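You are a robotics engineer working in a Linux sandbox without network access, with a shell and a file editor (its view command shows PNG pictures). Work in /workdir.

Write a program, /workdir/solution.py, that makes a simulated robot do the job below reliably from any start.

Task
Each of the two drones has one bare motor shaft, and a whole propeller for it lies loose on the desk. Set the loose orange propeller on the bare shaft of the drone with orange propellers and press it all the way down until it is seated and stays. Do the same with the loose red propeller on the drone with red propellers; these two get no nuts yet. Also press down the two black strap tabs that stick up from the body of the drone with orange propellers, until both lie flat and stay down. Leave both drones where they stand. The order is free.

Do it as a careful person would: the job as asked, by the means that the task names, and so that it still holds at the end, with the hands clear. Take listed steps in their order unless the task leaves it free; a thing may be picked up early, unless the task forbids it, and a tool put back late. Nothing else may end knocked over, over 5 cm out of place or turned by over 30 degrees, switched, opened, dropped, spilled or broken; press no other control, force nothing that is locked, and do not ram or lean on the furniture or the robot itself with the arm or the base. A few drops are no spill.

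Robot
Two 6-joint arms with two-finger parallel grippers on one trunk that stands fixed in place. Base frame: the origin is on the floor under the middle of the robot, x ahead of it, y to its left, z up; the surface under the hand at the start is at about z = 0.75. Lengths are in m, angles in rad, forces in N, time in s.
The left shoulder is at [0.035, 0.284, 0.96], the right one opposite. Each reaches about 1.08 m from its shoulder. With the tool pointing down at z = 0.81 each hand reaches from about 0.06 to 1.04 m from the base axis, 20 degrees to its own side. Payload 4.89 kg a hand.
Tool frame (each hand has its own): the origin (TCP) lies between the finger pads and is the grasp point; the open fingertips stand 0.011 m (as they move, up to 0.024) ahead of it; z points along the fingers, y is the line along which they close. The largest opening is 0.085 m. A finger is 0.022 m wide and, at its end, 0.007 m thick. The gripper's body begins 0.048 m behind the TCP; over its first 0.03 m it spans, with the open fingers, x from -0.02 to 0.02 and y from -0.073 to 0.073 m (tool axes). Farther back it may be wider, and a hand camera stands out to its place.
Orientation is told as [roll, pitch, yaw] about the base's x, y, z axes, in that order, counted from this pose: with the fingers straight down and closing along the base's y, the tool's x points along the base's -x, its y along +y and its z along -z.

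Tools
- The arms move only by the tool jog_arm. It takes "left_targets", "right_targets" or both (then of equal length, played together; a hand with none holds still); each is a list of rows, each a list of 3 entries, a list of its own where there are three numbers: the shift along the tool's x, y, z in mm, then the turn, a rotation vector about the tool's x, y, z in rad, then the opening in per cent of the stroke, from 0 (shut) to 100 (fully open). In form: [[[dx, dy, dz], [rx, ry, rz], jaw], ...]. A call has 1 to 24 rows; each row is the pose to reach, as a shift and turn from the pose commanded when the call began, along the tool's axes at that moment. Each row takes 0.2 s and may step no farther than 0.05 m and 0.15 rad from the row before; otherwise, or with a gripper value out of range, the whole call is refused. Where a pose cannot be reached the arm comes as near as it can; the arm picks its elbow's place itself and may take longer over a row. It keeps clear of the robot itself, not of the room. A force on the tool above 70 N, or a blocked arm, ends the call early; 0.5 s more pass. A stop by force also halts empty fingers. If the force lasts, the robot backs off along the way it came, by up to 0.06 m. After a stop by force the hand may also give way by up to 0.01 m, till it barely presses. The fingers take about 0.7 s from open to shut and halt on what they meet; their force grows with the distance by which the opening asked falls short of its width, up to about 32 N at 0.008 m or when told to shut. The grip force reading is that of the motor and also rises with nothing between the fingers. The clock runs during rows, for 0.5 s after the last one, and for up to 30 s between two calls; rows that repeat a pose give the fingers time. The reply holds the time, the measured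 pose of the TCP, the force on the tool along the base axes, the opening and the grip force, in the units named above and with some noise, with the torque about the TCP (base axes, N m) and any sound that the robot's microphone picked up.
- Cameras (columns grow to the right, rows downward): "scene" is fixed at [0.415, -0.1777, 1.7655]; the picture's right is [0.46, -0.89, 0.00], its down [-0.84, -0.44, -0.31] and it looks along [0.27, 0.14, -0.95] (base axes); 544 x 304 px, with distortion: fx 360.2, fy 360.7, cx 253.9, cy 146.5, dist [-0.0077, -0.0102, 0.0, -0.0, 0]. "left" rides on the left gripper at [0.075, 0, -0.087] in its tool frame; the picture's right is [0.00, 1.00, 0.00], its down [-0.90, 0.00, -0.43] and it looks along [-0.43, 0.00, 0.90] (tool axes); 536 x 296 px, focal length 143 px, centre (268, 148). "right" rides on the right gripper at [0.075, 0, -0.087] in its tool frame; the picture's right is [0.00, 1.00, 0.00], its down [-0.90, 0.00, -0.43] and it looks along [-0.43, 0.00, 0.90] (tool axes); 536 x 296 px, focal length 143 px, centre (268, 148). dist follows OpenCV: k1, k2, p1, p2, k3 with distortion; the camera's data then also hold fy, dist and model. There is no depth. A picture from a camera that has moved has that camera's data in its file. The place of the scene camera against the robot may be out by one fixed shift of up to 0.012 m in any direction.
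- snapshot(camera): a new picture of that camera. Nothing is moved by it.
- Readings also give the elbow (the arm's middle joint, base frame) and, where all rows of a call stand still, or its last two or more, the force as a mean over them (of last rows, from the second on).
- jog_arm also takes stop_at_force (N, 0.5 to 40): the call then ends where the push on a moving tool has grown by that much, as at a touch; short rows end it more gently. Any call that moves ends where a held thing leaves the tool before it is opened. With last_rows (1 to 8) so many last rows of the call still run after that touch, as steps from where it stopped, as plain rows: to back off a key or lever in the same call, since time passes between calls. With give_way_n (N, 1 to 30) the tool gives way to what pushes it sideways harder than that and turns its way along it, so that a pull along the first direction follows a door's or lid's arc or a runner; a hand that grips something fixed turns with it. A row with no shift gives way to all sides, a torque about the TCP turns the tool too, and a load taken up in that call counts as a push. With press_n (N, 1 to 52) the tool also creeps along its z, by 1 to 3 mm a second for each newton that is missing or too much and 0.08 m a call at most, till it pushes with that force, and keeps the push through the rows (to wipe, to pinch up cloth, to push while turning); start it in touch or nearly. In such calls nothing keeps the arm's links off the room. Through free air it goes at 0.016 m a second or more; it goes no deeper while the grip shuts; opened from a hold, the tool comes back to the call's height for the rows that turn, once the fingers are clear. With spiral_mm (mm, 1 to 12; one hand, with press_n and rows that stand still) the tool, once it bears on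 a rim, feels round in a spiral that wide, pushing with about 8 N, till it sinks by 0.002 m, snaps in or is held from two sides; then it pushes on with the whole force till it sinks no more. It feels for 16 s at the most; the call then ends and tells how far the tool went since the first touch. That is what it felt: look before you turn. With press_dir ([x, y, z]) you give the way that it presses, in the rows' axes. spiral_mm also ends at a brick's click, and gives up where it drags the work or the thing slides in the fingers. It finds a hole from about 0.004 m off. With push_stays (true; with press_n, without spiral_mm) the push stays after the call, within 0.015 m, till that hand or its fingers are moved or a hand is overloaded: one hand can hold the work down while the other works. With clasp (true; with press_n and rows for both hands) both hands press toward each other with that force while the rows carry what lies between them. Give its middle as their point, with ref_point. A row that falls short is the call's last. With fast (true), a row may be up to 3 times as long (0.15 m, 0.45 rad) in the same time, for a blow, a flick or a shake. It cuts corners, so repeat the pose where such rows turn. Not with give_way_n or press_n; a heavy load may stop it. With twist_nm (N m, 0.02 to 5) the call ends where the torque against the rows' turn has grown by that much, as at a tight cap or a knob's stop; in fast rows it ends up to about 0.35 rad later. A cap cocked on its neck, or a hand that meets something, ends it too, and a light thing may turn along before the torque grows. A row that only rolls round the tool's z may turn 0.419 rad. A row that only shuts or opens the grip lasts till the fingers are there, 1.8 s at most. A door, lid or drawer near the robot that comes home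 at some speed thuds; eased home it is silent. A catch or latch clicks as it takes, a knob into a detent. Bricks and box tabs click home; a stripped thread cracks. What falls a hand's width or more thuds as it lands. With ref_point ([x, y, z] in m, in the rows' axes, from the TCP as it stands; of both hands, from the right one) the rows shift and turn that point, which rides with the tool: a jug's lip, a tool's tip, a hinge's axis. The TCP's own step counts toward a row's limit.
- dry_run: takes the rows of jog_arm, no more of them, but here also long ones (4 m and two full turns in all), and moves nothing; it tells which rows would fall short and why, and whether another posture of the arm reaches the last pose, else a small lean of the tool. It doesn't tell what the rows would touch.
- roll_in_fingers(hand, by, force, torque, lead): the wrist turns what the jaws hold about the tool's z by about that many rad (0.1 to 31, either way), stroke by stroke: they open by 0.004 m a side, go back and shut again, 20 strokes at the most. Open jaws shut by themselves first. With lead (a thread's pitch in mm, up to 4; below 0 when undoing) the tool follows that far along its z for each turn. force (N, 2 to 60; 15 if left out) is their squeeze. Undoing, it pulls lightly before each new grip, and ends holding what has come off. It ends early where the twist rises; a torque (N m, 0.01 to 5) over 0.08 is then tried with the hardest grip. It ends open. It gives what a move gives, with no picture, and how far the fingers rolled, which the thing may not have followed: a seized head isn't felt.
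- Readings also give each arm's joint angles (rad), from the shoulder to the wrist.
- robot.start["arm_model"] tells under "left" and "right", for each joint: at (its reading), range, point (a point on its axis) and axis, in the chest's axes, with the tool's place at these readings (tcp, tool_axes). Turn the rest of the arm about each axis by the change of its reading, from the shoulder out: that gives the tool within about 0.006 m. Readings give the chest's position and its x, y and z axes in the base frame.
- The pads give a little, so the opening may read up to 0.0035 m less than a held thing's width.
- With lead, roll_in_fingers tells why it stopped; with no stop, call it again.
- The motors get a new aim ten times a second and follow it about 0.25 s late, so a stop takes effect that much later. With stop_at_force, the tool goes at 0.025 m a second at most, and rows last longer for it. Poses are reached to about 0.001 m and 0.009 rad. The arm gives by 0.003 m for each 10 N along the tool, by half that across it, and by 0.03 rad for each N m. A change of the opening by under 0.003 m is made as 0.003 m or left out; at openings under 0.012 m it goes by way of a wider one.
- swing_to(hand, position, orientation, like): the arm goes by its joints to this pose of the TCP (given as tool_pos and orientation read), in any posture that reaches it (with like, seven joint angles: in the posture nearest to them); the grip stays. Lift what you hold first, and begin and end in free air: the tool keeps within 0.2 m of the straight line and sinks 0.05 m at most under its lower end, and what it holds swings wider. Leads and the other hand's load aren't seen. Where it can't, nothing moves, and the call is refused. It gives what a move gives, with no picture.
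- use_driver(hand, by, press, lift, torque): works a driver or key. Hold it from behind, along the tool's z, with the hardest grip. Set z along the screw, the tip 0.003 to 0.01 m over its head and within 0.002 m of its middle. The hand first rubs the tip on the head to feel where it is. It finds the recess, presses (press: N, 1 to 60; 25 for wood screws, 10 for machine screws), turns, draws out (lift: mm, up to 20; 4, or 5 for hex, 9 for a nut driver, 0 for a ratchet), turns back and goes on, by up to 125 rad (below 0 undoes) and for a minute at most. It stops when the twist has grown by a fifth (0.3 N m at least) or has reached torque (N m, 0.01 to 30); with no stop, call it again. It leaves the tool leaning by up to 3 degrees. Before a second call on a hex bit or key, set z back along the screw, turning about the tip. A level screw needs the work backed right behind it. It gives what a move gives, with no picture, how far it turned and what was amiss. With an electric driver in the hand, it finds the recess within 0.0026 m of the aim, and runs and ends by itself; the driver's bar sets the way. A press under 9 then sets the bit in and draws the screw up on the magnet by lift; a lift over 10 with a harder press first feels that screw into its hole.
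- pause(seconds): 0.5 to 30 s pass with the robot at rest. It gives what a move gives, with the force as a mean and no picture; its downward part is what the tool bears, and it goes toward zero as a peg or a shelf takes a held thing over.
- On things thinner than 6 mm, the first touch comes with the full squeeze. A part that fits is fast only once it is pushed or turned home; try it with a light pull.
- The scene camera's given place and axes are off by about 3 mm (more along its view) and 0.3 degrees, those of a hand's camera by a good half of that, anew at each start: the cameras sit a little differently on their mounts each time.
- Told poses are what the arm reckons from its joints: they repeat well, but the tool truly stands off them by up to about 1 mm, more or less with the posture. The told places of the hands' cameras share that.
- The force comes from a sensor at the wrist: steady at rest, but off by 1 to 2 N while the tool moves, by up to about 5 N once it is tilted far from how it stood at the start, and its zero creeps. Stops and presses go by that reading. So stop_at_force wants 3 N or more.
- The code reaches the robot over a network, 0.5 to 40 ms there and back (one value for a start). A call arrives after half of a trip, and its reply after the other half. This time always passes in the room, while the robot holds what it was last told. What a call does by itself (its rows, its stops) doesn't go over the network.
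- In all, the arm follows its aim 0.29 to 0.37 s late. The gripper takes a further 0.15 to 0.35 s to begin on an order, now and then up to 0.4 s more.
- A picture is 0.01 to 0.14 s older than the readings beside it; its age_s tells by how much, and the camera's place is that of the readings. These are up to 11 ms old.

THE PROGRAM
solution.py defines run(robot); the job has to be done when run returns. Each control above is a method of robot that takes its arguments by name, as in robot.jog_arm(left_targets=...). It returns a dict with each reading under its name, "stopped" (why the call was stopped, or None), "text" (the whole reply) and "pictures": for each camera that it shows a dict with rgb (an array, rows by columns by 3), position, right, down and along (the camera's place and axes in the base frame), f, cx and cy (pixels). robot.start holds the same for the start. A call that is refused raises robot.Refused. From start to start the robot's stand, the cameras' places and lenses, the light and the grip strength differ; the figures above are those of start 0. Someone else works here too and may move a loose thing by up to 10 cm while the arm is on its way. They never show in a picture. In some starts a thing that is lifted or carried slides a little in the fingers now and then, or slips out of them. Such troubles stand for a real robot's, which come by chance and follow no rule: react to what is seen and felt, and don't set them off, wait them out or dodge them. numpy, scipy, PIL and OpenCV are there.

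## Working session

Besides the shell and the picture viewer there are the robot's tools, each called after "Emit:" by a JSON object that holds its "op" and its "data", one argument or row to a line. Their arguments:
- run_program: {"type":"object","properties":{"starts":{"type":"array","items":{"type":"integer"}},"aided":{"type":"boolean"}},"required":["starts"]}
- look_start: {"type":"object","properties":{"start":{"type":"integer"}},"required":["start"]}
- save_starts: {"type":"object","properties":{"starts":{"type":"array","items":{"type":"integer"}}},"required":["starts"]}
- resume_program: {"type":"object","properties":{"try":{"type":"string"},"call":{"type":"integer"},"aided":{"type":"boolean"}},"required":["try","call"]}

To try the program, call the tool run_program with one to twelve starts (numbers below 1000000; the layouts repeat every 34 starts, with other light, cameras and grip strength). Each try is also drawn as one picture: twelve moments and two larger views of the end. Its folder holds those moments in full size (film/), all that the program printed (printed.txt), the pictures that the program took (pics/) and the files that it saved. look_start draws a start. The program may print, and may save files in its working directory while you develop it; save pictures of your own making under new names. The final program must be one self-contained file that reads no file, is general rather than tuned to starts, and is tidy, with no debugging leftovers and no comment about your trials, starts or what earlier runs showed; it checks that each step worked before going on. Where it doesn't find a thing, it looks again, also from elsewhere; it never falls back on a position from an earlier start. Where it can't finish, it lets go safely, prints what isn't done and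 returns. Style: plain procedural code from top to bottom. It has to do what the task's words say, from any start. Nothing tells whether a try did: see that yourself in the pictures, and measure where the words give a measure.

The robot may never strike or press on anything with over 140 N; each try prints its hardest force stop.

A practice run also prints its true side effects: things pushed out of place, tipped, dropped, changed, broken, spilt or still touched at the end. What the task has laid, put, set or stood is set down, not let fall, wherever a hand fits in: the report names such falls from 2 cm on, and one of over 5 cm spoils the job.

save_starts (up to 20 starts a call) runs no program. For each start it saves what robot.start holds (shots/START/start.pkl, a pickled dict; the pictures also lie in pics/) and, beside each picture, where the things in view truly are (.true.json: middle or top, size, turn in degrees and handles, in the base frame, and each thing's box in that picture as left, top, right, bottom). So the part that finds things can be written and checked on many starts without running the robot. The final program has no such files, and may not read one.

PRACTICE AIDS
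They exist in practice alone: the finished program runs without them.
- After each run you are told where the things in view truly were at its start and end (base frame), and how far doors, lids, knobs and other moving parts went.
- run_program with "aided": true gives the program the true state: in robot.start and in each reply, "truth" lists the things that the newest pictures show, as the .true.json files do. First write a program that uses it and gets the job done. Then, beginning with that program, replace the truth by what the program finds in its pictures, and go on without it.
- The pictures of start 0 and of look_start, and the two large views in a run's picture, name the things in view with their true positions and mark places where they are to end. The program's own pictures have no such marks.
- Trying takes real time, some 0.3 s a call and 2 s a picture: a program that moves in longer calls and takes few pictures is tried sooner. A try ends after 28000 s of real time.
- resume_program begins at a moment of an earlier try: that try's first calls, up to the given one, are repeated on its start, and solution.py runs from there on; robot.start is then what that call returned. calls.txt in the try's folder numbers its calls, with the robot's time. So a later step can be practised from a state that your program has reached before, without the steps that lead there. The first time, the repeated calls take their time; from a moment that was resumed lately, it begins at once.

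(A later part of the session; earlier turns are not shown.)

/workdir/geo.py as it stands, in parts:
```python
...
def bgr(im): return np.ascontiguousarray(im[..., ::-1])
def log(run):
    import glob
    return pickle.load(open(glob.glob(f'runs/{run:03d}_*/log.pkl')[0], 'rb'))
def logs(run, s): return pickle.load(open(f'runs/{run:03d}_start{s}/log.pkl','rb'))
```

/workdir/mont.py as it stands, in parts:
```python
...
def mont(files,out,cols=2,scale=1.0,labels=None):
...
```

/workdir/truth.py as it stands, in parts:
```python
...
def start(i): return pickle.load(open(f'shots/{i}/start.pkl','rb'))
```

View /workdir/view/a.png

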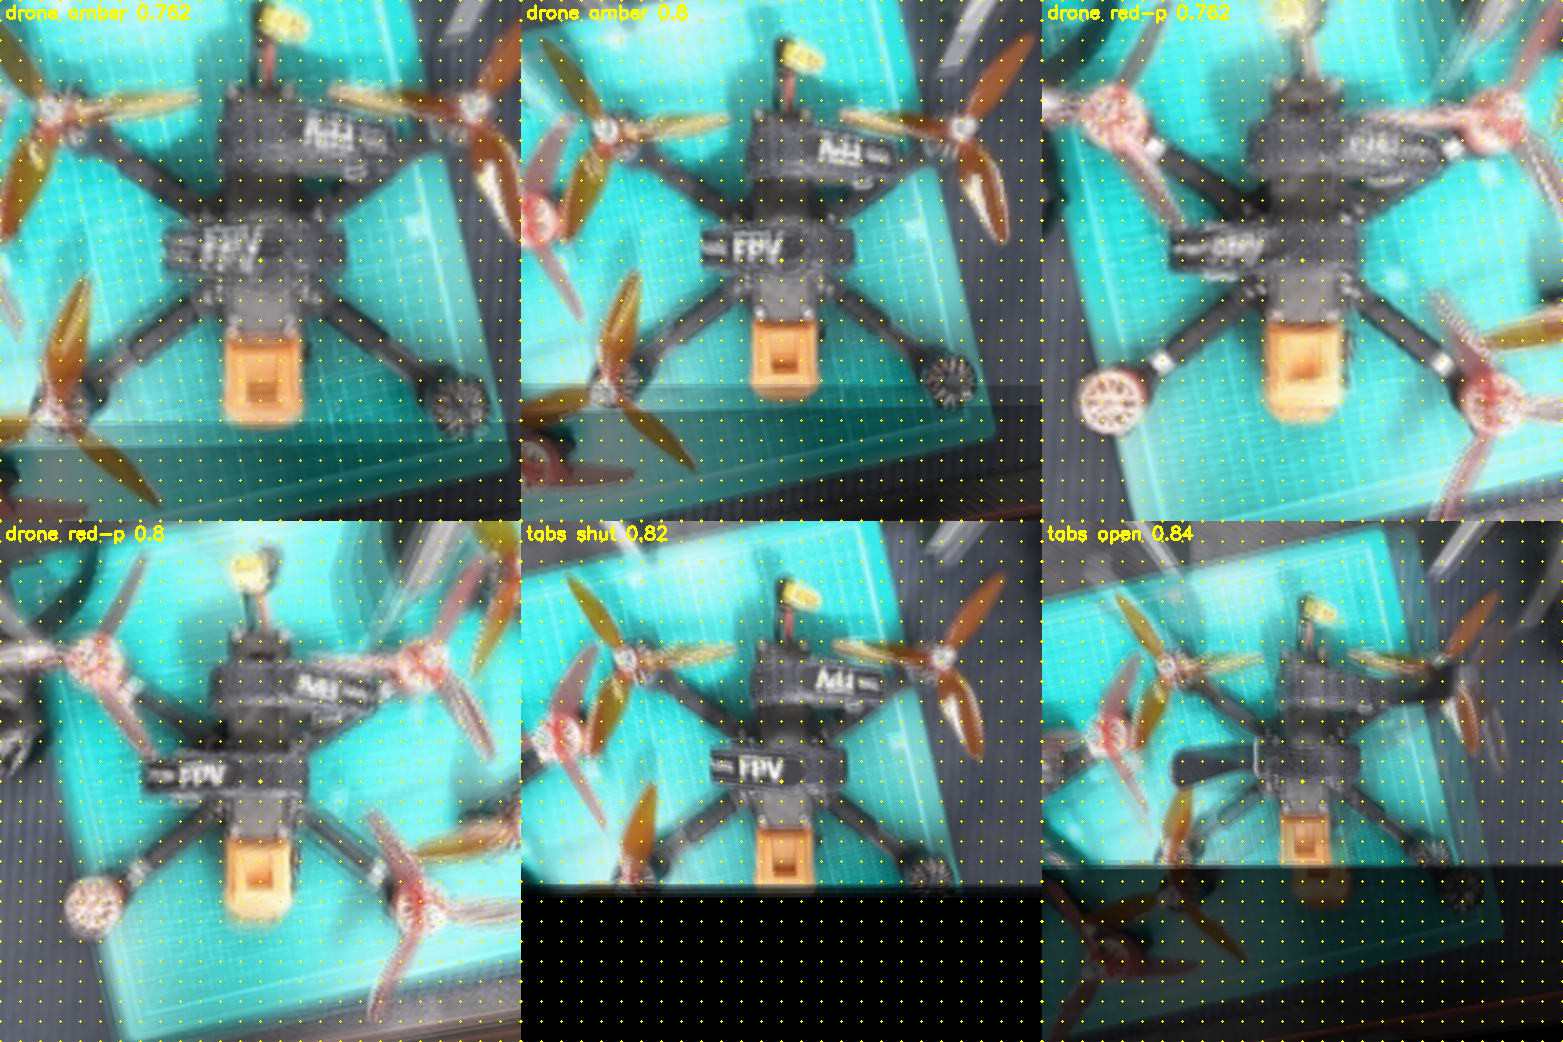

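```bash
cd /workdir; ls runs/009_start1 runs/009_start1/pics | head -30; cat runs/009_start1/pics/$(ls runs/009_start1/pics | grep json | sed -n 5p); echo; head -20 runs/009_start1/calls.txt | cut -c1-200; python - <<'E'
import pickle
s=pickle.load(open('shots/0/start.pkl','rb'))
print(s.keys()); print({k:(v if k!='rgb' else v.shape) for k,v in s['pictures']['left'].items()})
for j in s['arm_model']['left']['joints'] if 'joints' in s['arm_model']['left'] else s['arm_model']['left']: print(j)
E
```

```text
runs/009_start1:
calls.txt
film
film.png
log.pkl
pics
printed.txt
solution.py

runs/009_start1/pics:
000_left.json
000_left.png
000_right.json
000_right.png
000_scene.json
000_scene.png
004_left.json
004_left.png
005_right.json
005_right.png
010_right.json
010_right.png
012_right.json
012_right.png
028_right.json
028_right.png
031_right.json
031_right.png
033_right.json
033_right.png
{"position": [0.7598, -0.2506, 1.1016], "right": [-0.0005, 1.0, -0.0019], "down": [0.9815, 0.0008, 0.1916], "along": [0.1916, -0.0017, -0.9815], "f": 142.9, "cx": 268.0, "cy": 148.0, "age_s": 0.02}
1 2.7 s jog_arm
2 5.4 s jog_arm
3 5.5 s snapshot
4 5.5 s snapshot
5 6.6 s jog_arm
6 9.1 s jog_arm
7 11.2 s jog_arm
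8 11.2 s snapshot
9 12.8 s jog_arm
10 12.8 s snapshot
11 14.5 s jog_arm
12 16.0 s jog_arm
13 18.9 s jog_arm
14 21.0 s jog_arm
15 22.5 s jog_arm
16 24.2 s jog_arm
17 25.7 s jog_arm
18 28.4 s jog_arm
19 30.3 s jog_arm
20 31.8 s jog_arm
dict_keys(['stopped', 'text', 'clock', 'left_tool_pos', 'left_orientation', 'left_force', 'left_ft_torque', 'left_grip_width', 'left_grip_force', 'left_joint angles', 'left_elbow', 'right_tool_pos', 'right_orientation', 'right_force', 'right_ft_torque', 'right_grip_width', 'right_grip_force', 'right_joint angles', 'right_elbow', 'chest position', 'chest axes', 'pictures', 'arm_model'])
{'position': array([0.4911, 0.1912, 1.1586]), 'right': array([3.0e-04, 1.0e+00, 1.4e-03]), 'down': array([ 9.026e-01, -8.000e-04,  4.303e-01]), 'along': array([ 0.4303,  0.0011, -0.9026]), 'f': 142.9, 'cx': 268.0, 'cy': 148.0, 'age_s': 0.018, 'rgb': (296, 536, 3)}
at
range
point
axis
slides
tcp
tool_axes
```

```bash
cd /workdir; python - <<'E'
import pickle,numpy as np
s=pickle.load(open('shots/0/start.pkl','rb'))
for h in('left','right'): print(h,s['arm_model'][h]['at'],s['arm_model'][h]['range'])
E
cat > see.py <<'E'
import numpy as np, cv2
from scipy import ndimage
UP = np.array([0.0, 0.0, 1.0])
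DESK = 0.75
FREE_ROWS = 160
MOTORS = np.array([[-0.067, -0.091], [-0.067, 0.091], [0.067, -0.091], [0.067, 0.091]])

def heading(angle):
    angle = np.asarray(angle, float)
    return np.stack([np.cos(angle), np.sin(angle), np.zeros_like(angle)], -1)

def pixels(picture, points):
    d = np.asarray(points, float) - picture['position']
    depth = np.maximum(d @ picture['along'], 1e-6)
    return (picture['cy'] - 0.5 + picture['f'] * (d @ picture['down']) / depth,
            picture['cx'] - 0.5 + picture['f'] * (d @ picture['right']) / depth)

def sample(picture, image, points, order=1):
    return ndimage.map_coordinates(image, pixels(picture, points), order=order, mode='nearest', prefilter=False)

def in_view(picture, points):
    row, column = pixels(picture, points)
    return (row >= 0) & (row < FREE_ROWS) & (column >= 0) & (column < picture['rgb'].shape[1] - 1)

def channels(picture):
    return np.moveaxis(picture['rgb'], 2, 0).astype(np.float32)

def level_grid(middle, half_x, half_y, step):
    x, y = (np.arange(-round(h / step), round(h / step) + 1) * step for h in (half_x, half_y))
    return np.asarray(middle, float) + np.stack([*np.meshgrid(x, y, indexing='ij'), np.zeros((len(x), len(y)))], -1)

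def peaks(values, apart, least):
    found = np.argwhere((values == ndimage.maximum_filter(values, apart)) & (values > least))
    return sorted(map(tuple, found), key=lambda i: -values[i])

def placed(poses, model):
    """model points (u, v, z) at poses (x, y, angle)"""
    poses = np.asarray(poses, float)[..., None, :]
    c, s = np.cos(poses[..., 2]), np.sin(poses[..., 2])
    u, v, z = np.asarray(model, float).T
    x = poses[..., 0] + c * u - s * v
    return np.stack([x, poses[..., 1] + s * u + c * v, np.broadcast_to(z, x.shape)], -1)

def refine(score, pose, steps):
    offsets = np.stack(np.meshgrid(*[np.arange(-2, 3)] * 3), -1).reshape(-1, 3) * np.asarray(steps)
    for scale in (1, 1, 0.5, 0.25, 0.125):
        tries = pose + offsets * scale
        values = score(tries)
        pose = tries[np.argmax(values)]
    return pose, float(values.max())

def drone_score(picture):
    r, g, b = channels(picture)
    orange = np.clip((r - b) / (r + b + 40), 0, 0.3) / 0.3
    light = np.log(np.maximum(g, b) + 20)
    along = np.concatenate([np.linspace(0.42, 0.72, 5)[:, None] * m for m in MOTORS])
    across = along[:, ::-1] * [1, -1] / np.linalg.norm(along, axis=1, keepdims=True)
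    arm, left, right = (np.c_[along + across * k, np.full(len(along), DESK + 0.012)] for k in (0, 0.013, -0.013))
    top = DESK + 0.05
    mount = [(u, v, top) for u in (-0.064, -0.049, -0.034) for v in (-0.011, 0.011)]
    beside = [(u, v, top) for u in (-0.060, -0.040) for v in (-0.022, 0.022)] + [(u, v, top) for u in (-0.076, -0.023) for v in (-0.008, 0.008)]
    def score(poses):
        at = lambda image, model: sample(picture, image, placed(poses, model))
        dark = at(light, arm)
        ridge = np.clip(at(light, left) - dark, -0.6, 0.6) + np.clip(at(light, right) - dark, -0.6, 0.6)
        return 0.7 * ridge.mean(-1) / 1.2 + 0.3 * (at(orange, mount).mean(-1) - at(orange, beside).mean(-1))
    return score, orange

def drones_in(picture):
    score, orange = drone_score(picture)
    grid = level_grid([*picture['position'][:2], DESK + 0.05], 0.3, 0.45, 0.003)
    patch = cv2.blur(sample(picture, orange, grid) * in_view(picture, grid), (9, 9))
    angles = np.radians(np.arange(0, 360, 4))
    found = []
    for i in peaks(patch, 15, 0.5)[:8]:
        tries = np.c_[(grid[i] + 0.049 * heading(angles))[:, :2], angles]
        pose, value = refine(score, tries[np.argmax(score(tries))], (0.003, 0.003, 0.04))
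        found.append((value, pose))
    return found
E
cat > t4.py <<'E'
from geo import logs; from see import *
np.set_printoptions(precision=3,suppress=True)
for s in range(1,9):
    L=logs(9,s); m=np.array(L[2]['known']['amber drone nose port motor']['centre'])[:2]
    T=[np.r_[m+[0.0803,0.079],np.radians(-9.3)],np.r_[m+[0.0715,0.314],np.radians(-9.5)]]
    for e in L:
        if e['tag'].startswith(('overview','drone')):
            out=[]
            for v,p in drones_in(e['pic']):
                t=min(T,key=lambda t:np.linalg.norm(t[:2]-p[:2])); d=p-t
                out.append('%.2f(%.1f,%.1f,%.1f)'%(v,d[0]*1000,d[1]*1000,(np.degrees(d[2])+180)%360-180))
            print(s,e['tag'][:9],e['cam'][0],*out)
E
time python t4.py
```

```text
left [0.18012, 0.12584, 0.0, 1.62036, 1.74585, 1.57115, 0.17977] [[-2.96706, 2.96706], [-1.65806, 1.95477], [0.0, 0.0], [0.03491, 2.86234], [-1.15192, 4.76475], [-2.96706, 2.96706], [-3.05433, 3.05433]]
right [-0.30177, 0.19426, 0.0, 1.53886, 1.73311, 1.57027, -0.3002] [[-2.96706, 2.96706], [-1.65806, 1.95477], [0.0, 0.0], [0.03491, 2.86234], [-1.15192, 4.76475], [-2.96706, 2.96706], [-3.05433, 3.05433]]
1 overview l 0.46(1.3,51.3,17.6) 0.78(3.0,4.4,-1.1) 0.39(-26.8,-62.0,147.9) 0.24(-116.9,-101.8,-7.0)
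1 overview r 0.36(-92.3,-23.3,168.9) 0.42(-82.6,-556.5,-47.6) 0.30(65.3,-583.9,-16.7) 0.41(-43.6,41.5,97.8) 0.35(-0.7,75.5,-154.1) 0.36(-3.5,-46.7,-29.3) 0.43(-4.1,36.8,-48.7) 0.38(-29.3,-75.4,41.2)
1 drone ope r 0.73(0.9,-2.1,-2.1) 0.42(-16.4,-69.5,-46.2) 0.37(-41.4,-55.7,-77.4) 0.37(-37.6,14.0,-68.8) 0.37(-70.5,85.4,-82.7) 0.35(100.7,90.9,-4.4) 0.23(12.4,-201.5,3.0) 0.35(21.8,110.9,37.9)
1 drone amb r 0.84(0.8,-1.8,-2.1) 0.40(-16.7,-68.9,-45.1) 0.55(1.4,3.2,3.5) 0.37(-37.5,13.9,-68.8) 0.36(-31.6,111.4,-20.1) 0.38(43.3,58.0,-79.8) 0.22(-34.3,-154.1,87.3) 0.29(19.2,80.3,9.6)
1 drone red l 0.37(1.4,60.8,28.7) 0.40(-6.1,-107.3,-34.1) 0.31(64.5,-121.1,-25.3) 0.79(3.5,1.2,-1.7) 0.21(-145.5,-116.0,-145.9)
2 overview l 0.35(1.0,23.0,7.6) 0.41(-39.2,-26.2,-58.5) 0.36(-81.0,-102.7,-88.5)
2 overview r 0.73(-1.8,-2.9,0.4) 0.48(-3.5,-23.4,-13.3) 0.73(-1.8,-2.9,0.4) 0.48(-3.7,-23.2,-13.3) 0.73(-1.8,-2.9,0.4) 0.60(0.0,1.0,4.1) 0.26(-150.3,-532.7,-156.4) 0.30(-50.3,11.7,-79.4)
2 drone ope r 0.58(-0.7,2.9,4.1) 0.77(-2.2,-2.1,1.0) 0.31(-20.1,20.5,-47.1) 0.32(31.7,-80.3,115.2) 0.39(-36.3,113.3,-19.3) 0.15(-147.7,-266.3,81.9) 0.27(-117.2,-99.0,-10.1) 0.22(-16.1,-250.8,-50.1)
2 drone amb r 0.83(2.0,-0.3,-0.7) 0.37(32.1,-82.8,116.9) 0.47(34.3,74.4,147.2) 0.32(81.5,-168.8,-60.7) 0.42(-50.5,-116.4,149.8) 0.53(-8.9,11.2,75.5) 0.28(53.3,-65.4,60.4)
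2 drone red l 0.47(0.2,50.0,16.7) 0.82(3.9,3.9,0.1) 0.41(-11.8,-23.7,55.9) 0.37(31.3,-46.9,87.9) 0.27(-67.8,44.5,-77.8)
3 overview l 0.66(3.8,1.8,0.2) 0.39(5.9,51.4,15.6) 0.72(4.4,1.9,-1.6) 0.29(-81.3,-107.0,-89.1) 0.15(-121.4,-26.9,39.9) 0.27(-118.2,39.8,32.2) 0.13(-183.9,510.5,149.5) 0.30(-97.8,-109.0,5.8)
3 overview r 0.78(3.1,-4.1,1.9) 0.59(4.7,-3.6,0.6) 0.35(-132.2,-481.4,127.0) 0.28(-17.0,-541.8,149.3) 0.45(87.8,113.4,20.2) 0.40(-32.0,-80.7,34.6) 0.25(-87.6,80.9,159.2) 0.36(-0.0,43.8,-46.1)
3 drone ope r 0.94(3.4,-4.6,-1.0) 0.38(6.2,-32.8,-21.6) 0.32(-18.0,21.0,-49.1) 0.42(-69.5,89.2,-86.4) 0.39(82.2,84.3,-22.7) 0.21(14.1,-201.4,4.7) 0.32(-8.7,-66.0,140.7) 0.37(24.2,109.9,39.9)
3 drone amb r 0.93(4.3,-3.8,0.2) 0.38(6.6,-33.3,-21.1) 0.32(-18.0,20.7,-49.1) 0.48(47.9,57.9,-80.1) 0.42(-68.0,87.8,-85.0) 0.41(68.5,-79.0,30.7) 0.22(14.5,-201.4,4.4) 0.34(-72.8,66.3,-143.3)
3 drone red l 0.32(6.8,17.0,-35.6) 0.84(4.1,-0.6,-1.9) 0.35(-26.5,-28.3,79.9) 0.35(61.1,-122.1,-26.1) 0.18(-0.2,188.5,-38.2) 0.39(-68.3,-117.4,-92.8) 0.28(-96.9,-47.5,9.3) 0.33(-84.3,-106.6,118.9)
4 overview l 0.39(-2.0,35.5,21.0) 0.32(-36.4,-24.7,-70.5) 0.21(-125.2,-45.3,-12.1)
4 overview r 0.84(-1.5,-4.8,1.3) 0.33(-68.7,16.8,116.6) 0.31(-117.2,-548.3,-125.3) 0.33(4.9,-61.5,118.7)
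4 drone ope r 0.40(-63.2,12.3,121.2) 0.66(-1.2,-6.4,1.3) 0.42(95.6,104.7,5.3) 0.25(-18.2,-248.7,-48.1) 0.32(-23.6,104.0,-29.0)
4 drone amb r 0.35(-51.3,-116.3,150.4) 0.29(11.4,61.7,-117.0) 0.32(74.4,-76.5,95.3) 0.74(2.0,-3.2,-1.9)
4 drone red l 0.32(-17.1,2.9,-53.6) 0.34(-15.5,-28.1,54.7) 0.28(-33.2,-112.0,-154.4) 0.76(1.3,1.5,-1.9) 0.27(-33.9,78.7,-20.1)
5 overview l 0.47(3.8,54.6,18.4) 0.81(3.7,6.9,-0.2) 0.38(-24.2,-59.1,147.6) 0.25(-111.3,-91.4,-11.6)
5 overview r 0.43(-42.1,39.6,97.8) 0.40(-79.9,-551.8,-47.6) 0.31(-22.4,27.7,65.0) 0.29(66.4,-577.7,-18.7) 0.33(2.0,81.2,-162.7) 0.40(-25.8,-81.6,38.3) 0.42(-4.4,36.2,-48.4) 0.29(22.4,-98.0,150.4)
5 drone ope r 0.80(2.6,-1.9,-1.8) 0.41(-40.8,-56.0,-74.8) 0.34(-29.2,14.1,-66.5) 0.40(-31.1,112.8,-19.8) 0.30(79.9,84.7,-23.3)
5 drone amb r 0.86(3.3,-1.8,-1.6) 0.50(2.3,0.2,4.1) 0.36(-34.7,18.4,-71.1) 0.39(-29.5,110.7,-20.4) 0.35(88.6,109.7,15.9)
5 drone red l 0.43(3.2,45.7,13.9) 0.84(6.0,1.1,1.2) 0.38(-23.0,-15.3,75.0) 0.36(61.5,-115.9,-25.8)
6 overview l 0.47(4.3,47.2,21.9) 0.72(6.6,0.7,-1.4) 0.22(-116.8,15.1,33.0) 0.13(-208.6,524.7,161.2) 0.34(-121.3,-92.3,-21.3) 0.32(-40.1,-90.3,-37.9) 0.21(-173.8,134.9,116.7) 0.16(-170.5,615.3,49.8)
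6 overview r 0.75(-0.3,-7.4,-0.4) 0.61(2.3,-0.2,4.4) 0.27(-118.3,-571.5,-106.4) 0.31(-47.7,10.8,-79.1) 0.35(-34.8,114.8,-19.9) 0.14(-152.4,-408.7,-61.3) 0.18(-182.2,117.0,124.4) 0.23(-163.2,1.0,-80.5)
6 drone ope r 0.79(-1.1,-6.3,0.4) 0.60(1.7,2.4,3.8) 0.35(34.0,-81.6,114.9) 0.36(-31.5,13.5,-65.1) 0.39(-31.1,114.4,-19.3) 0.21(45.4,-151.5,-63.6) 0.30(-115.1,-100.8,-8.1) 0.24(-14.2,-252.7,-51.3)
6 drone amb r 0.84(1.8,-1.8,-2.1) 0.33(36.8,-80.9,110.6) 0.51(34.4,73.4,148.4) 0.39(-49.2,-116.0,149.5) 0.26(106.7,-85.8,46.4) 0.35(-83.2,-28.7,173.2) 0.28(-41.6,-267.6,-72.4) 0.37(-19.8,-68.9,142.1)
6 drone red l 0.44(1.4,53.4,21.6) 0.82(0.8,0.6,-3.9) 0.38(-5.1,-21.2,58.2) 0.32(-22.3,-84.9,-179.3) 0.31(-112.4,-91.8,-13.0) 0.32(-111.9,-41.9,0.5) 0.18(3.8,239.8,34.9) 0.12(-150.8,347.3,98.6)
7 overview l 0.37(-8.2,4.7,-54.7) 0.58(10.7,2.9,-0.1) 0.57(17.5,13.9,4.9) 0.23(-113.8,-72.2,-152.5) 0.19(-114.7,8.7,35.0) 0.12(-136.3,495.4,-58.2) 0.35(26.9,-39.5,142.4)
7 overview r 0.51(-1.9,-20.3,-10.7) 0.36(-69.3,0.7,137.5) 0.35(-129.8,-481.5,126.2) 0.29(-14.2,-544.7,146.7) 0.53(29.8,-104.7,152.9) 0.34(-28.1,-76.4,41.2) 0.38(-14.0,7.7,-53.1) 0.13(-147.8,-406.2,-65.3)
7 drone ope r 0.91(2.3,-5.5,-1.0) 0.40(-62.2,15.8,122.6) 0.36(-34.2,15.8,-66.8) 0.33(-69.4,87.2,-85.0) 0.44(99.5,106.3,5.0) 0.25(-70.8,60.5,-138.1) 0.42(66.5,-82.8,28.4) 0.20(-62.5,-170.7,111.0)
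7 drone amb r 0.94(1.9,-6.1,-1.0) 0.35(6.0,-21.2,18.9) 0.36(-33.6,17.1,-68.5) 0.27(-10.1,-77.5,32.9) 0.39(103.9,88.0,-7.6) 0.39(70.9,-82.6,27.6) 0.25(-72.8,64.3,-140.4) 0.27(-45.0,-273.0,-73.8)
7 drone red l 0.32(-62.3,9.4,-109.3) 0.33(33.3,-43.9,84.1) 0.35(-11.0,-106.8,-40.4) 0.86(7.1,2.7,-1.1) 0.31(-72.5,-100.3,123.5) 0.25(-0.4,191.4,-40.8) 0.37(-64.5,-119.7,-91.4)
8 overview l 0.44(-0.3,37.8,21.0) 0.36(-37.0,-22.4,-68.2) 0.28(-34.7,-39.2,30.4) 0.41(-33.9,72.8,-17.6)
8 overview r 0.53(-12.8,5.5,13.0) 0.85(0.2,-3.2,1.0) 0.85(-0.0,-3.2,1.0) 0.64(2.9,-0.4,3.8) 0.24(-141.1,-545.3,-151.0) 0.39(3.0,56.5,-1.6) 0.37(-41.5,115.8,-11.8)
8 drone ope r 0.80(0.5,-3.9,0.4) 0.46(4.4,-9.4,-0.5) 0.35(46.6,58.4,-80.4) 0.34(-32.2,19.2,-71.1) 0.34(-68.5,85.8,-83.3) 0.25(-15.3,-245.5,-48.1)
8 drone amb r 0.83(5.1,-1.2,-1.3) 0.38(43.3,55.7,-85.6) 0.57(35.9,71.3,147.8) 0.42(-48.5,51.3,-127.6) 0.29(71.5,-62.0,98.4)
8 drone red l 0.45(3.1,55.5,29.0) 0.82(0.3,3.9,-1.9) 0.41(-30.1,-27.1,77.0) 0.41(-20.7,-61.5,145.3)
real	0m1.551s
user	0m1.599s
sys	0m0.096s
```

```bash
cd /workdir; python - <<'E'
s=open('see.py').read()
s=s[:s.index('def peaks')]+s[s.index('def placed'):s.index('def drone_score')]
s+='''
def best_poses(score, tries, steps, apart, count):
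    """The count best poses among the tries that lie apart from each other, refined, as (pose, score)."""
    values = np.concatenate([score(part) for part in np.array_split(tries, len(tries) // 5000 + 1)])
    found = []
    while len(tries) and len(found) < count:
        best = tries[np.argmax(values)]
        found.append(refine(score, best, steps))
        far = np.linalg.norm(tries[:, :2] - best[:2], axis=1) > apart
        tries, values = tries[far], values[far]
    return found

def drones_in(picture):
    r, g, b = channels(picture)
    orange, dark = np.clip(r - b, 0, 80) / 80, -np.log(np.maximum(g, b) + 20)
    along = np.concatenate([np.linspace(0.42, 0.72, 5)[:, None] * m for m in MOTORS])
    across = along[:, ::-1] * [1, -1] / np.linalg.norm(along, axis=1, keepdims=True)
    arms = [np.c_[np.r_[along + across * k, along - across * k], np.full(2 * len(along), DESK + 0.012)] for k in (0.0035, 0.0105)]
    rim = np.array([(-1, -0.5), (-1, 0.5), (1, -0.5), (1, 0.5), (-0.5, -1), (0.5, -1), (-0.5, 1), (0.5, 1)])
    mount = [np.c_[rim * half + [-0.049, 0], np.full(len(rim), DESK + 0.05)] for half in ((0.016, 0.012), (0.024, 0.020))]
    def score(poses):
        step = lambda image, pair: np.subtract(*(sample(picture, image, placed(poses, points)) for points in pair))
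        return 0.7 * np.tanh(step(dark, arms) / 0.6).mean(-1) + 0.3 * step(orange, mount).mean(-1)
    grid = level_grid([*picture['position'][:2], DESK + 0.05], 0.3, 0.45, 0.004)
    mounts = grid[cv2.blur(sample(picture, orange, grid) * in_view(picture, grid), (6, 6)) > 0.5]
    angles = np.radians(np.arange(0, 360, 5))
    middles = mounts[:, None] + 0.049 * heading(angles)
    middles[..., 2] = angles
    return best_poses(score, middles.reshape(-1, 3), (0.002, 0.002, 0.03), 0.12, 3)
'''
open('see.py','w').write(s)
E
cat > t4.py <<'E'
from geo import logs; from see import *
np.set_printoptions(precision=3,suppress=True)
for s in range(1,9):
    L=logs(9,s); m=np.array(L[2]['known']['amber drone nose port motor']['centre'])[:2]
    T=[np.r_[m+[0.0803,0.079],np.radians(-9.3)],np.r_[m+[0.0715,0.314],np.radians(-9.5)]]
    out=[]; bad=0
    for e in L:
        if e['tag'].startswith(('overview','drone a','drone r')):
            for p,v in drones_in(e['pic']):
                t=min(T,key=lambda t:np.linalg.norm(t[:2]-p[:2])); d=p-t; a=(np.degrees(d[2])+180)%360-180
                if np.hypot(*d[:2])<0.025 and abs(a)<15: out.append('%.2f(%.0f,%.0f,%.0f)'%(v,d[0]*1000,d[1]*1000,a))
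                else: bad=max(bad,v)
            out.append('|')
    print(s,*out,'bad %.2f'%bad)
E
time python t4.py
```

```text
1 0.50(2,-0,-0) 0.37(6,7,-0) | 0.53(-0,-2,0) | 0.71(-0,-1,-1) 0.40(4,-7,-0) | 0.69(2,1,-0) 0.39(-1,2,0) | bad 0.37
2 0.55(3,2,0) 0.41(-2,11,0) | 0.54(-2,-2,0) 0.43(0,-4,2) | 0.69(-0,-1,-1) | 0.68(-2,0,-0) | bad 0.41
3 0.57(3,-1,-0) 0.45(2,-1,-0) | 0.68(4,-1,1) 0.49(6,-2,1) | 0.77(3,-2,1) 0.47(8,-8,0) | 0.76(3,-1,-0) 0.49(0,1,0) | bad 0.39
4 0.37(-9,2,-5) 0.38(5,-1,-2) | 0.64(1,-2,1) 0.42(3,-1,1) | 0.63(1,-2,0) | 0.55(0,-2,-1) | bad 0.41
5 0.57(4,1,0) 0.39(3,6,0) | 0.55(1,-2,0) 0.39(2,-5,5) | 0.71(2,-2,-0) 0.41(5,-10,0) | 0.76(4,1,1) 0.44(3,5,1) | bad 0.34
6 0.54(4,-2,-1) | 0.60(1,-3,0) 0.44(2,-5,4) | 0.72(-0,-3,-0) | 0.75(1,-0,-1) | bad 0.41
7 0.54(6,2,0) 0.44(6,1,-0) | 0.60(3,-3,0) 0.37(7,-4,0) | 0.77(1,-3,-0) | 0.73(4,1,-1) 0.43(12,6,-0) | bad 0.40
8 0.46(4,1,-3) | 0.62(1,-1,-0) 0.48(2,-7,4) | 0.66(3,1,-1) | 0.70(-2,0,-1) | bad 0.48
real	0m4.189s
user	0m4.137s
sys	0m0.233s
```

```bash
cd /workdir; cat > v1.py <<'E'
from geo import *; from mont import mont
ims=[];lab=[]
for s in range(1,9):
    L=logs(9,s)
    for e in L:
        if e['tag']=='prop top':
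            c=e['pic']['position'].copy(); nm='amber nose port propeller' if e['cam']=='right' else 'red nose starboard propeller'
            m=np.array(L[2]['known']['amber drone nose port motor']['centre'])-[0.745,-0.255,0.776]
            c=m+([0.750,-0.431,0.757] if e['cam']=='right' else [0.7695,0.3295,0.754])
            ims.append(bgr(grid(top(e['pic'],c,0.07,0.0005),0.0005,0.01))); lab.append(f"{s}")
mont(ims,'view/a.png',6,0.9,lab)
E
python v1.py
```

```text
(no output)
```

View /workdir/view/a.png

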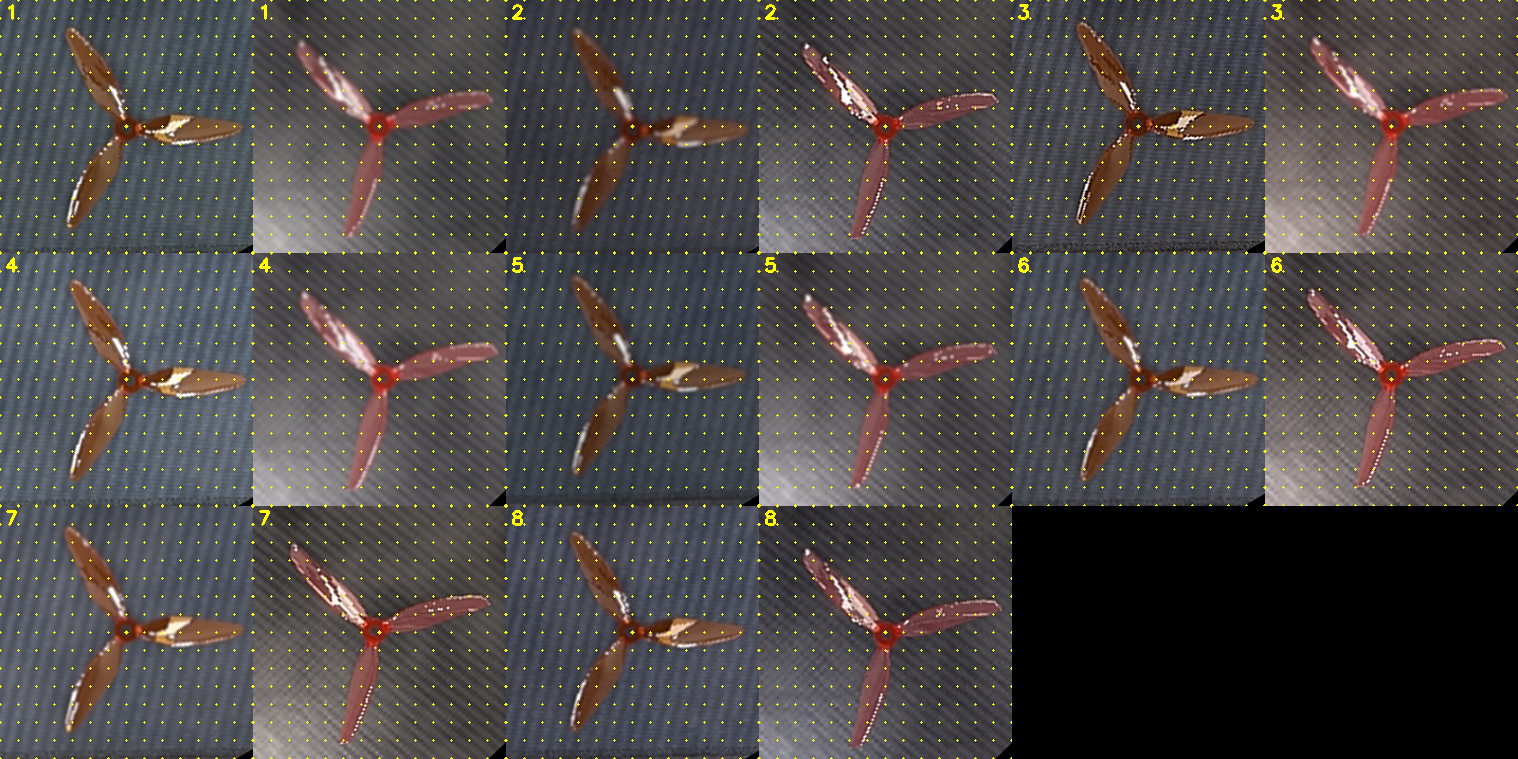

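```bash
cd /workdir; cat >> see.py <<'E'

def blade_points(height, aside=0.0):
    """Points along the three blades of a propeller, in its own frame."""
    turns = np.c_[np.zeros((3, 2)), np.radians([0, 120, 240])]
    return placed(turns, [(u, aside, height) for u in np.linspace(0.018, 0.054, 7)]).reshape(-1, 3)

def propeller_score(picture, height):
    r, g, b = channels(picture)
    warm = r - 0.35 * (g + b)
    lines = [blade_points(height, aside) for aside in (-0.003, 0.003, -0.012, 0.012)]
    def score(poses):
        a, b, c, d = (sample(picture, warm, placed(poses, line)) for line in lines)
        blades = np.tanh(((a + b) / 2 - np.maximum(c, d)) / 30).reshape(len(poses), 3, -1).mean(2)
        return (blades.mean(1) + blades.min(1)) / 2
    return score

def yellowness(picture, pose, height):
    r, g, b = (sample(picture, c, placed(pose, blade_points(height))) for c in channels(picture))
    return float(np.median((g - b) / (g + b + 20)))

def with_turns(places):
    turns = np.radians(np.arange(0, 120, 8))
    return np.c_[np.repeat(places[:, :2], len(turns), 0), np.tile(turns, len(places))]

def propellers_in(picture, middle, half_x, half_y, height, count):
    grid = level_grid([*middle[:2], height], half_x, half_y, 0.004)
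    r, g, _ = channels(picture)
    red = cv2.blur(sample(picture, r - g, grid), (7, 7))
    hubs = grid[(red > cv2.blur(red, (31, 31)) + 4) & in_view(picture, grid)]
    return best_poses(propeller_score(picture, height), with_turns(hubs), (0.0015, 0.0015, 0.05), 0.03, count)
E
cat > t5.py <<'E'
from geo import logs; from see import *
np.set_printoptions(precision=2,suppress=True)
for s in range(1,9):
    L=logs(9,s); m=np.array(L[2]['known']['amber drone nose port motor']['centre'])[:2]; o=m-[0.745,-0.255]
    D=[np.r_[m+[0.0803,0.079],np.radians(-9.3)],np.r_[m+[0.0715,0.314],np.radians(-9.5)]]
    T=[np.r_[o+[0.750,-0.431],np.radians(30)],np.r_[o+[0.7695,0.3295],np.radians(44)]]
    out=[]; bad=0
    for e in L:
        pic=e['pic']
        if e['tag'] in('overview','prop top'):
            for p,v in propellers_in(pic,pic['position'],0.25,0.45,0.756,12):
                t=min(T,key=lambda t:np.linalg.norm(t[:2]-p[:2])); d=p-t; a=(np.degrees(d[2])+60)%120-60
                if np.hypot(*d[:2])<0.025: out.append('%.2f(%.0f,%.0f,%.0f)y%.2f'%(v,d[0]*1000,d[1]*1000,a,yellowness(pic,p,0.756)))
                elif min(np.linalg.norm(q[:2]-p[:2]) for q in D)>0.16: bad=max(bad,v)
            out.append('|')
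    print(s,*out,'bad %.2f'%bad)
    out=[]
    for e in L:
        pic=e['pic']
        if e['tag'].startswith(('drone a','drone r')):
            d=min(drones_in(pic),key=lambda x:-x[1])[0]
            sc=propeller_score(pic,0.788)
            for q in placed(d,np.c_[MOTORS,np.zeros(4)]):
                (p,v),=best_poses(sc,with_turns(q[None]),(0.001,0.001,0.05),1,1); out.append('%.2f/%.2f'%(v,yellowness(pic,p,0.788)))
            out.append('|')
    print('    ',*out)
E
time python t5.py
```

```text
1 0.83(0,-1,3)y0.01 | 0.90(-1,-1,-2)y0.16 | 0.94(-2,1,-1)y0.17 | 0.91(1,0,2)y0.00 | bad 0.29
     0.07/-0.02 0.98/0.31 0.95/0.22 0.43/0.13 | 0.82/0.01 0.10/-0.04 0.73/0.01 0.74/0.01 |
2 0.85(-1,-0,3)y-0.01 | 0.84(-2,-1,-1)y0.10 | 0.89(-1,0,-2)y0.15 0.20(9,15,-16)y0.03 | 0.90(-0,-0,2)y-0.00 | bad 0.31
     0.27/-0.03 0.18/0.19 0.94/0.19 0.95/0.16 | 0.78/-0.00 0.16/-0.05 0.72/-0.00 0.62/0.00 |
3 0.82(1,-2,3)y0.02 | 0.90(1,-1,-2)y0.17 | 0.92(1,1,0)y0.18 0.18(-6,-20,17)y-0.01 | 0.92(2,-1,2)y0.01 | bad 0.26
     0.05/-0.01 0.98/0.38 0.97/0.22 0.45/0.22 | 0.83/0.02 0.12/-0.03 0.80/0.01 0.78/0.01 |
4 0.86(-0,-2,3)y-0.00 | 0.92(-1,-3,-2)y0.14 | 0.97(-0,-3,0)y0.16 | 0.93(1,-2,2)y-0.00 | bad 0.27
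     0.11/-0.03 0.28/0.00 0.97/0.21 0.94/0.31 | 0.79/0.01 0.15/-0.05 0.62/0.00 0.90/0.00 |
5 0.81(-0,-1,3)y-0.00 | 0.84(1,-0,-1)y0.11 | 0.89(3,0,-1)y0.15 | 0.91(1,0,2)y-0.00 | bad 0.31
     0.04/-0.04 0.93/0.25 0.95/0.16 0.08/0.11 | 0.83/0.00 0.10/-0.05 0.76/0.00 0.82/0.00 |
6 0.85(2,-2,3)y0.01 | 0.88(-0,-3,-1)y0.13 | 0.94(1,-3,-0)y0.16 | 0.93(3,0,2)y0.01 | bad 0.35
     0.30/-0.05 0.09/0.01 0.94/0.21 0.93/0.16 | 0.88/0.01 0.16/-0.04 0.71/0.00 0.54/0.01 |
7 0.83(1,3,3)y0.02 | 0.92(1,-2,-1)y0.14 | 0.95(1,-0,-1)y0.15 0.19(-8,-22,18)y-0.01 | 0.91(1,2,2)y0.02 0.19(17,-16,-17)y0.02 | bad 0.30
     0.02/-0.03 0.98/0.30 0.97/0.19 0.28/0.09 | 0.83/0.03 0.11/-0.03 0.87/0.02 0.81/0.03 |
8 0.86(-2,-0,3)y-0.02 | 0.84(0,-1,-1)y0.11 | 0.93(2,2,-1)y0.16 0.23(11,16,-16)y0.06 0.18(-10,-23,20)y-0.04 | 0.91(-1,-0,2)y-0.02 | bad 0.27
     0.27/-0.06 0.04/0.00 0.97/0.17 0.92/0.18 | 0.82/-0.01 0.13/-0.07 0.62/-0.02 0.94/-0.00 |
real	0m9.409s
user	0m9.247s
sys	0m0.332s
```

```bash
cd /workdir; cat > t6.py <<'E'
from geo import logs; from see import *
for s in range(1,9):
    L=logs(9,s); out=[]
    for e in L:
        pic=e['pic']
        if e['tag'] in('drone open','drone amber-propeller drone','tabs open','tabs shut'):
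            if e['tag'].startswith('drone'): d=max(drones_in(pic),key=lambda x:x[1])[0]
            grey=channels(pic).min(0)
            for u,v in((0.006,0.012),(0.051,-0.027)):
                pts=placed(d,level_grid([u,v,0.82],0.005,0.010,0.001).reshape(-1,3)); x=sample(pic,grey,pts)
                ref=sample(pic,grey,placed(d,level_grid([u,v-np.sign(v)*0.027,0.82],0.005,0.005,0.001).reshape(-1,3)))
                out.append('%d/%d'%(np.percentile(x,75),np.median(ref)))
            out.append('|')
    print(s,*out)
E
python t6.py
```

```text
1 93/116 108/120 | 82/96 108/117 | 243/104 227/111 | 236/116 237/115 |
2 79/99 97/106 | 80/100 97/101 | 220/86 212/91 | 202/83 199/83 |
3 66/70 87/96 | 53/62 80/89 | 223/57 224/77 | 234/69 223/90 |
4 117/142 142/151 | 96/115 121/131 | 255/121 248/119 | 250/118 217/117 |
5 76/92 82/96 | 64/83 83/93 | 205/73 194/82 | 219/95 213/96 |
6 92/106 95/113 | 68/84 86/90 | 226/82 218/94 | 225/81 212/87 |
7 87/98 111/135 | 69/86 111/130 | 253/78 249/109 | 244/90 248/126 |
8 76/94 95/104 | 69/83 86/94 | 235/86 231/91 | 232/84 210/92 |
```

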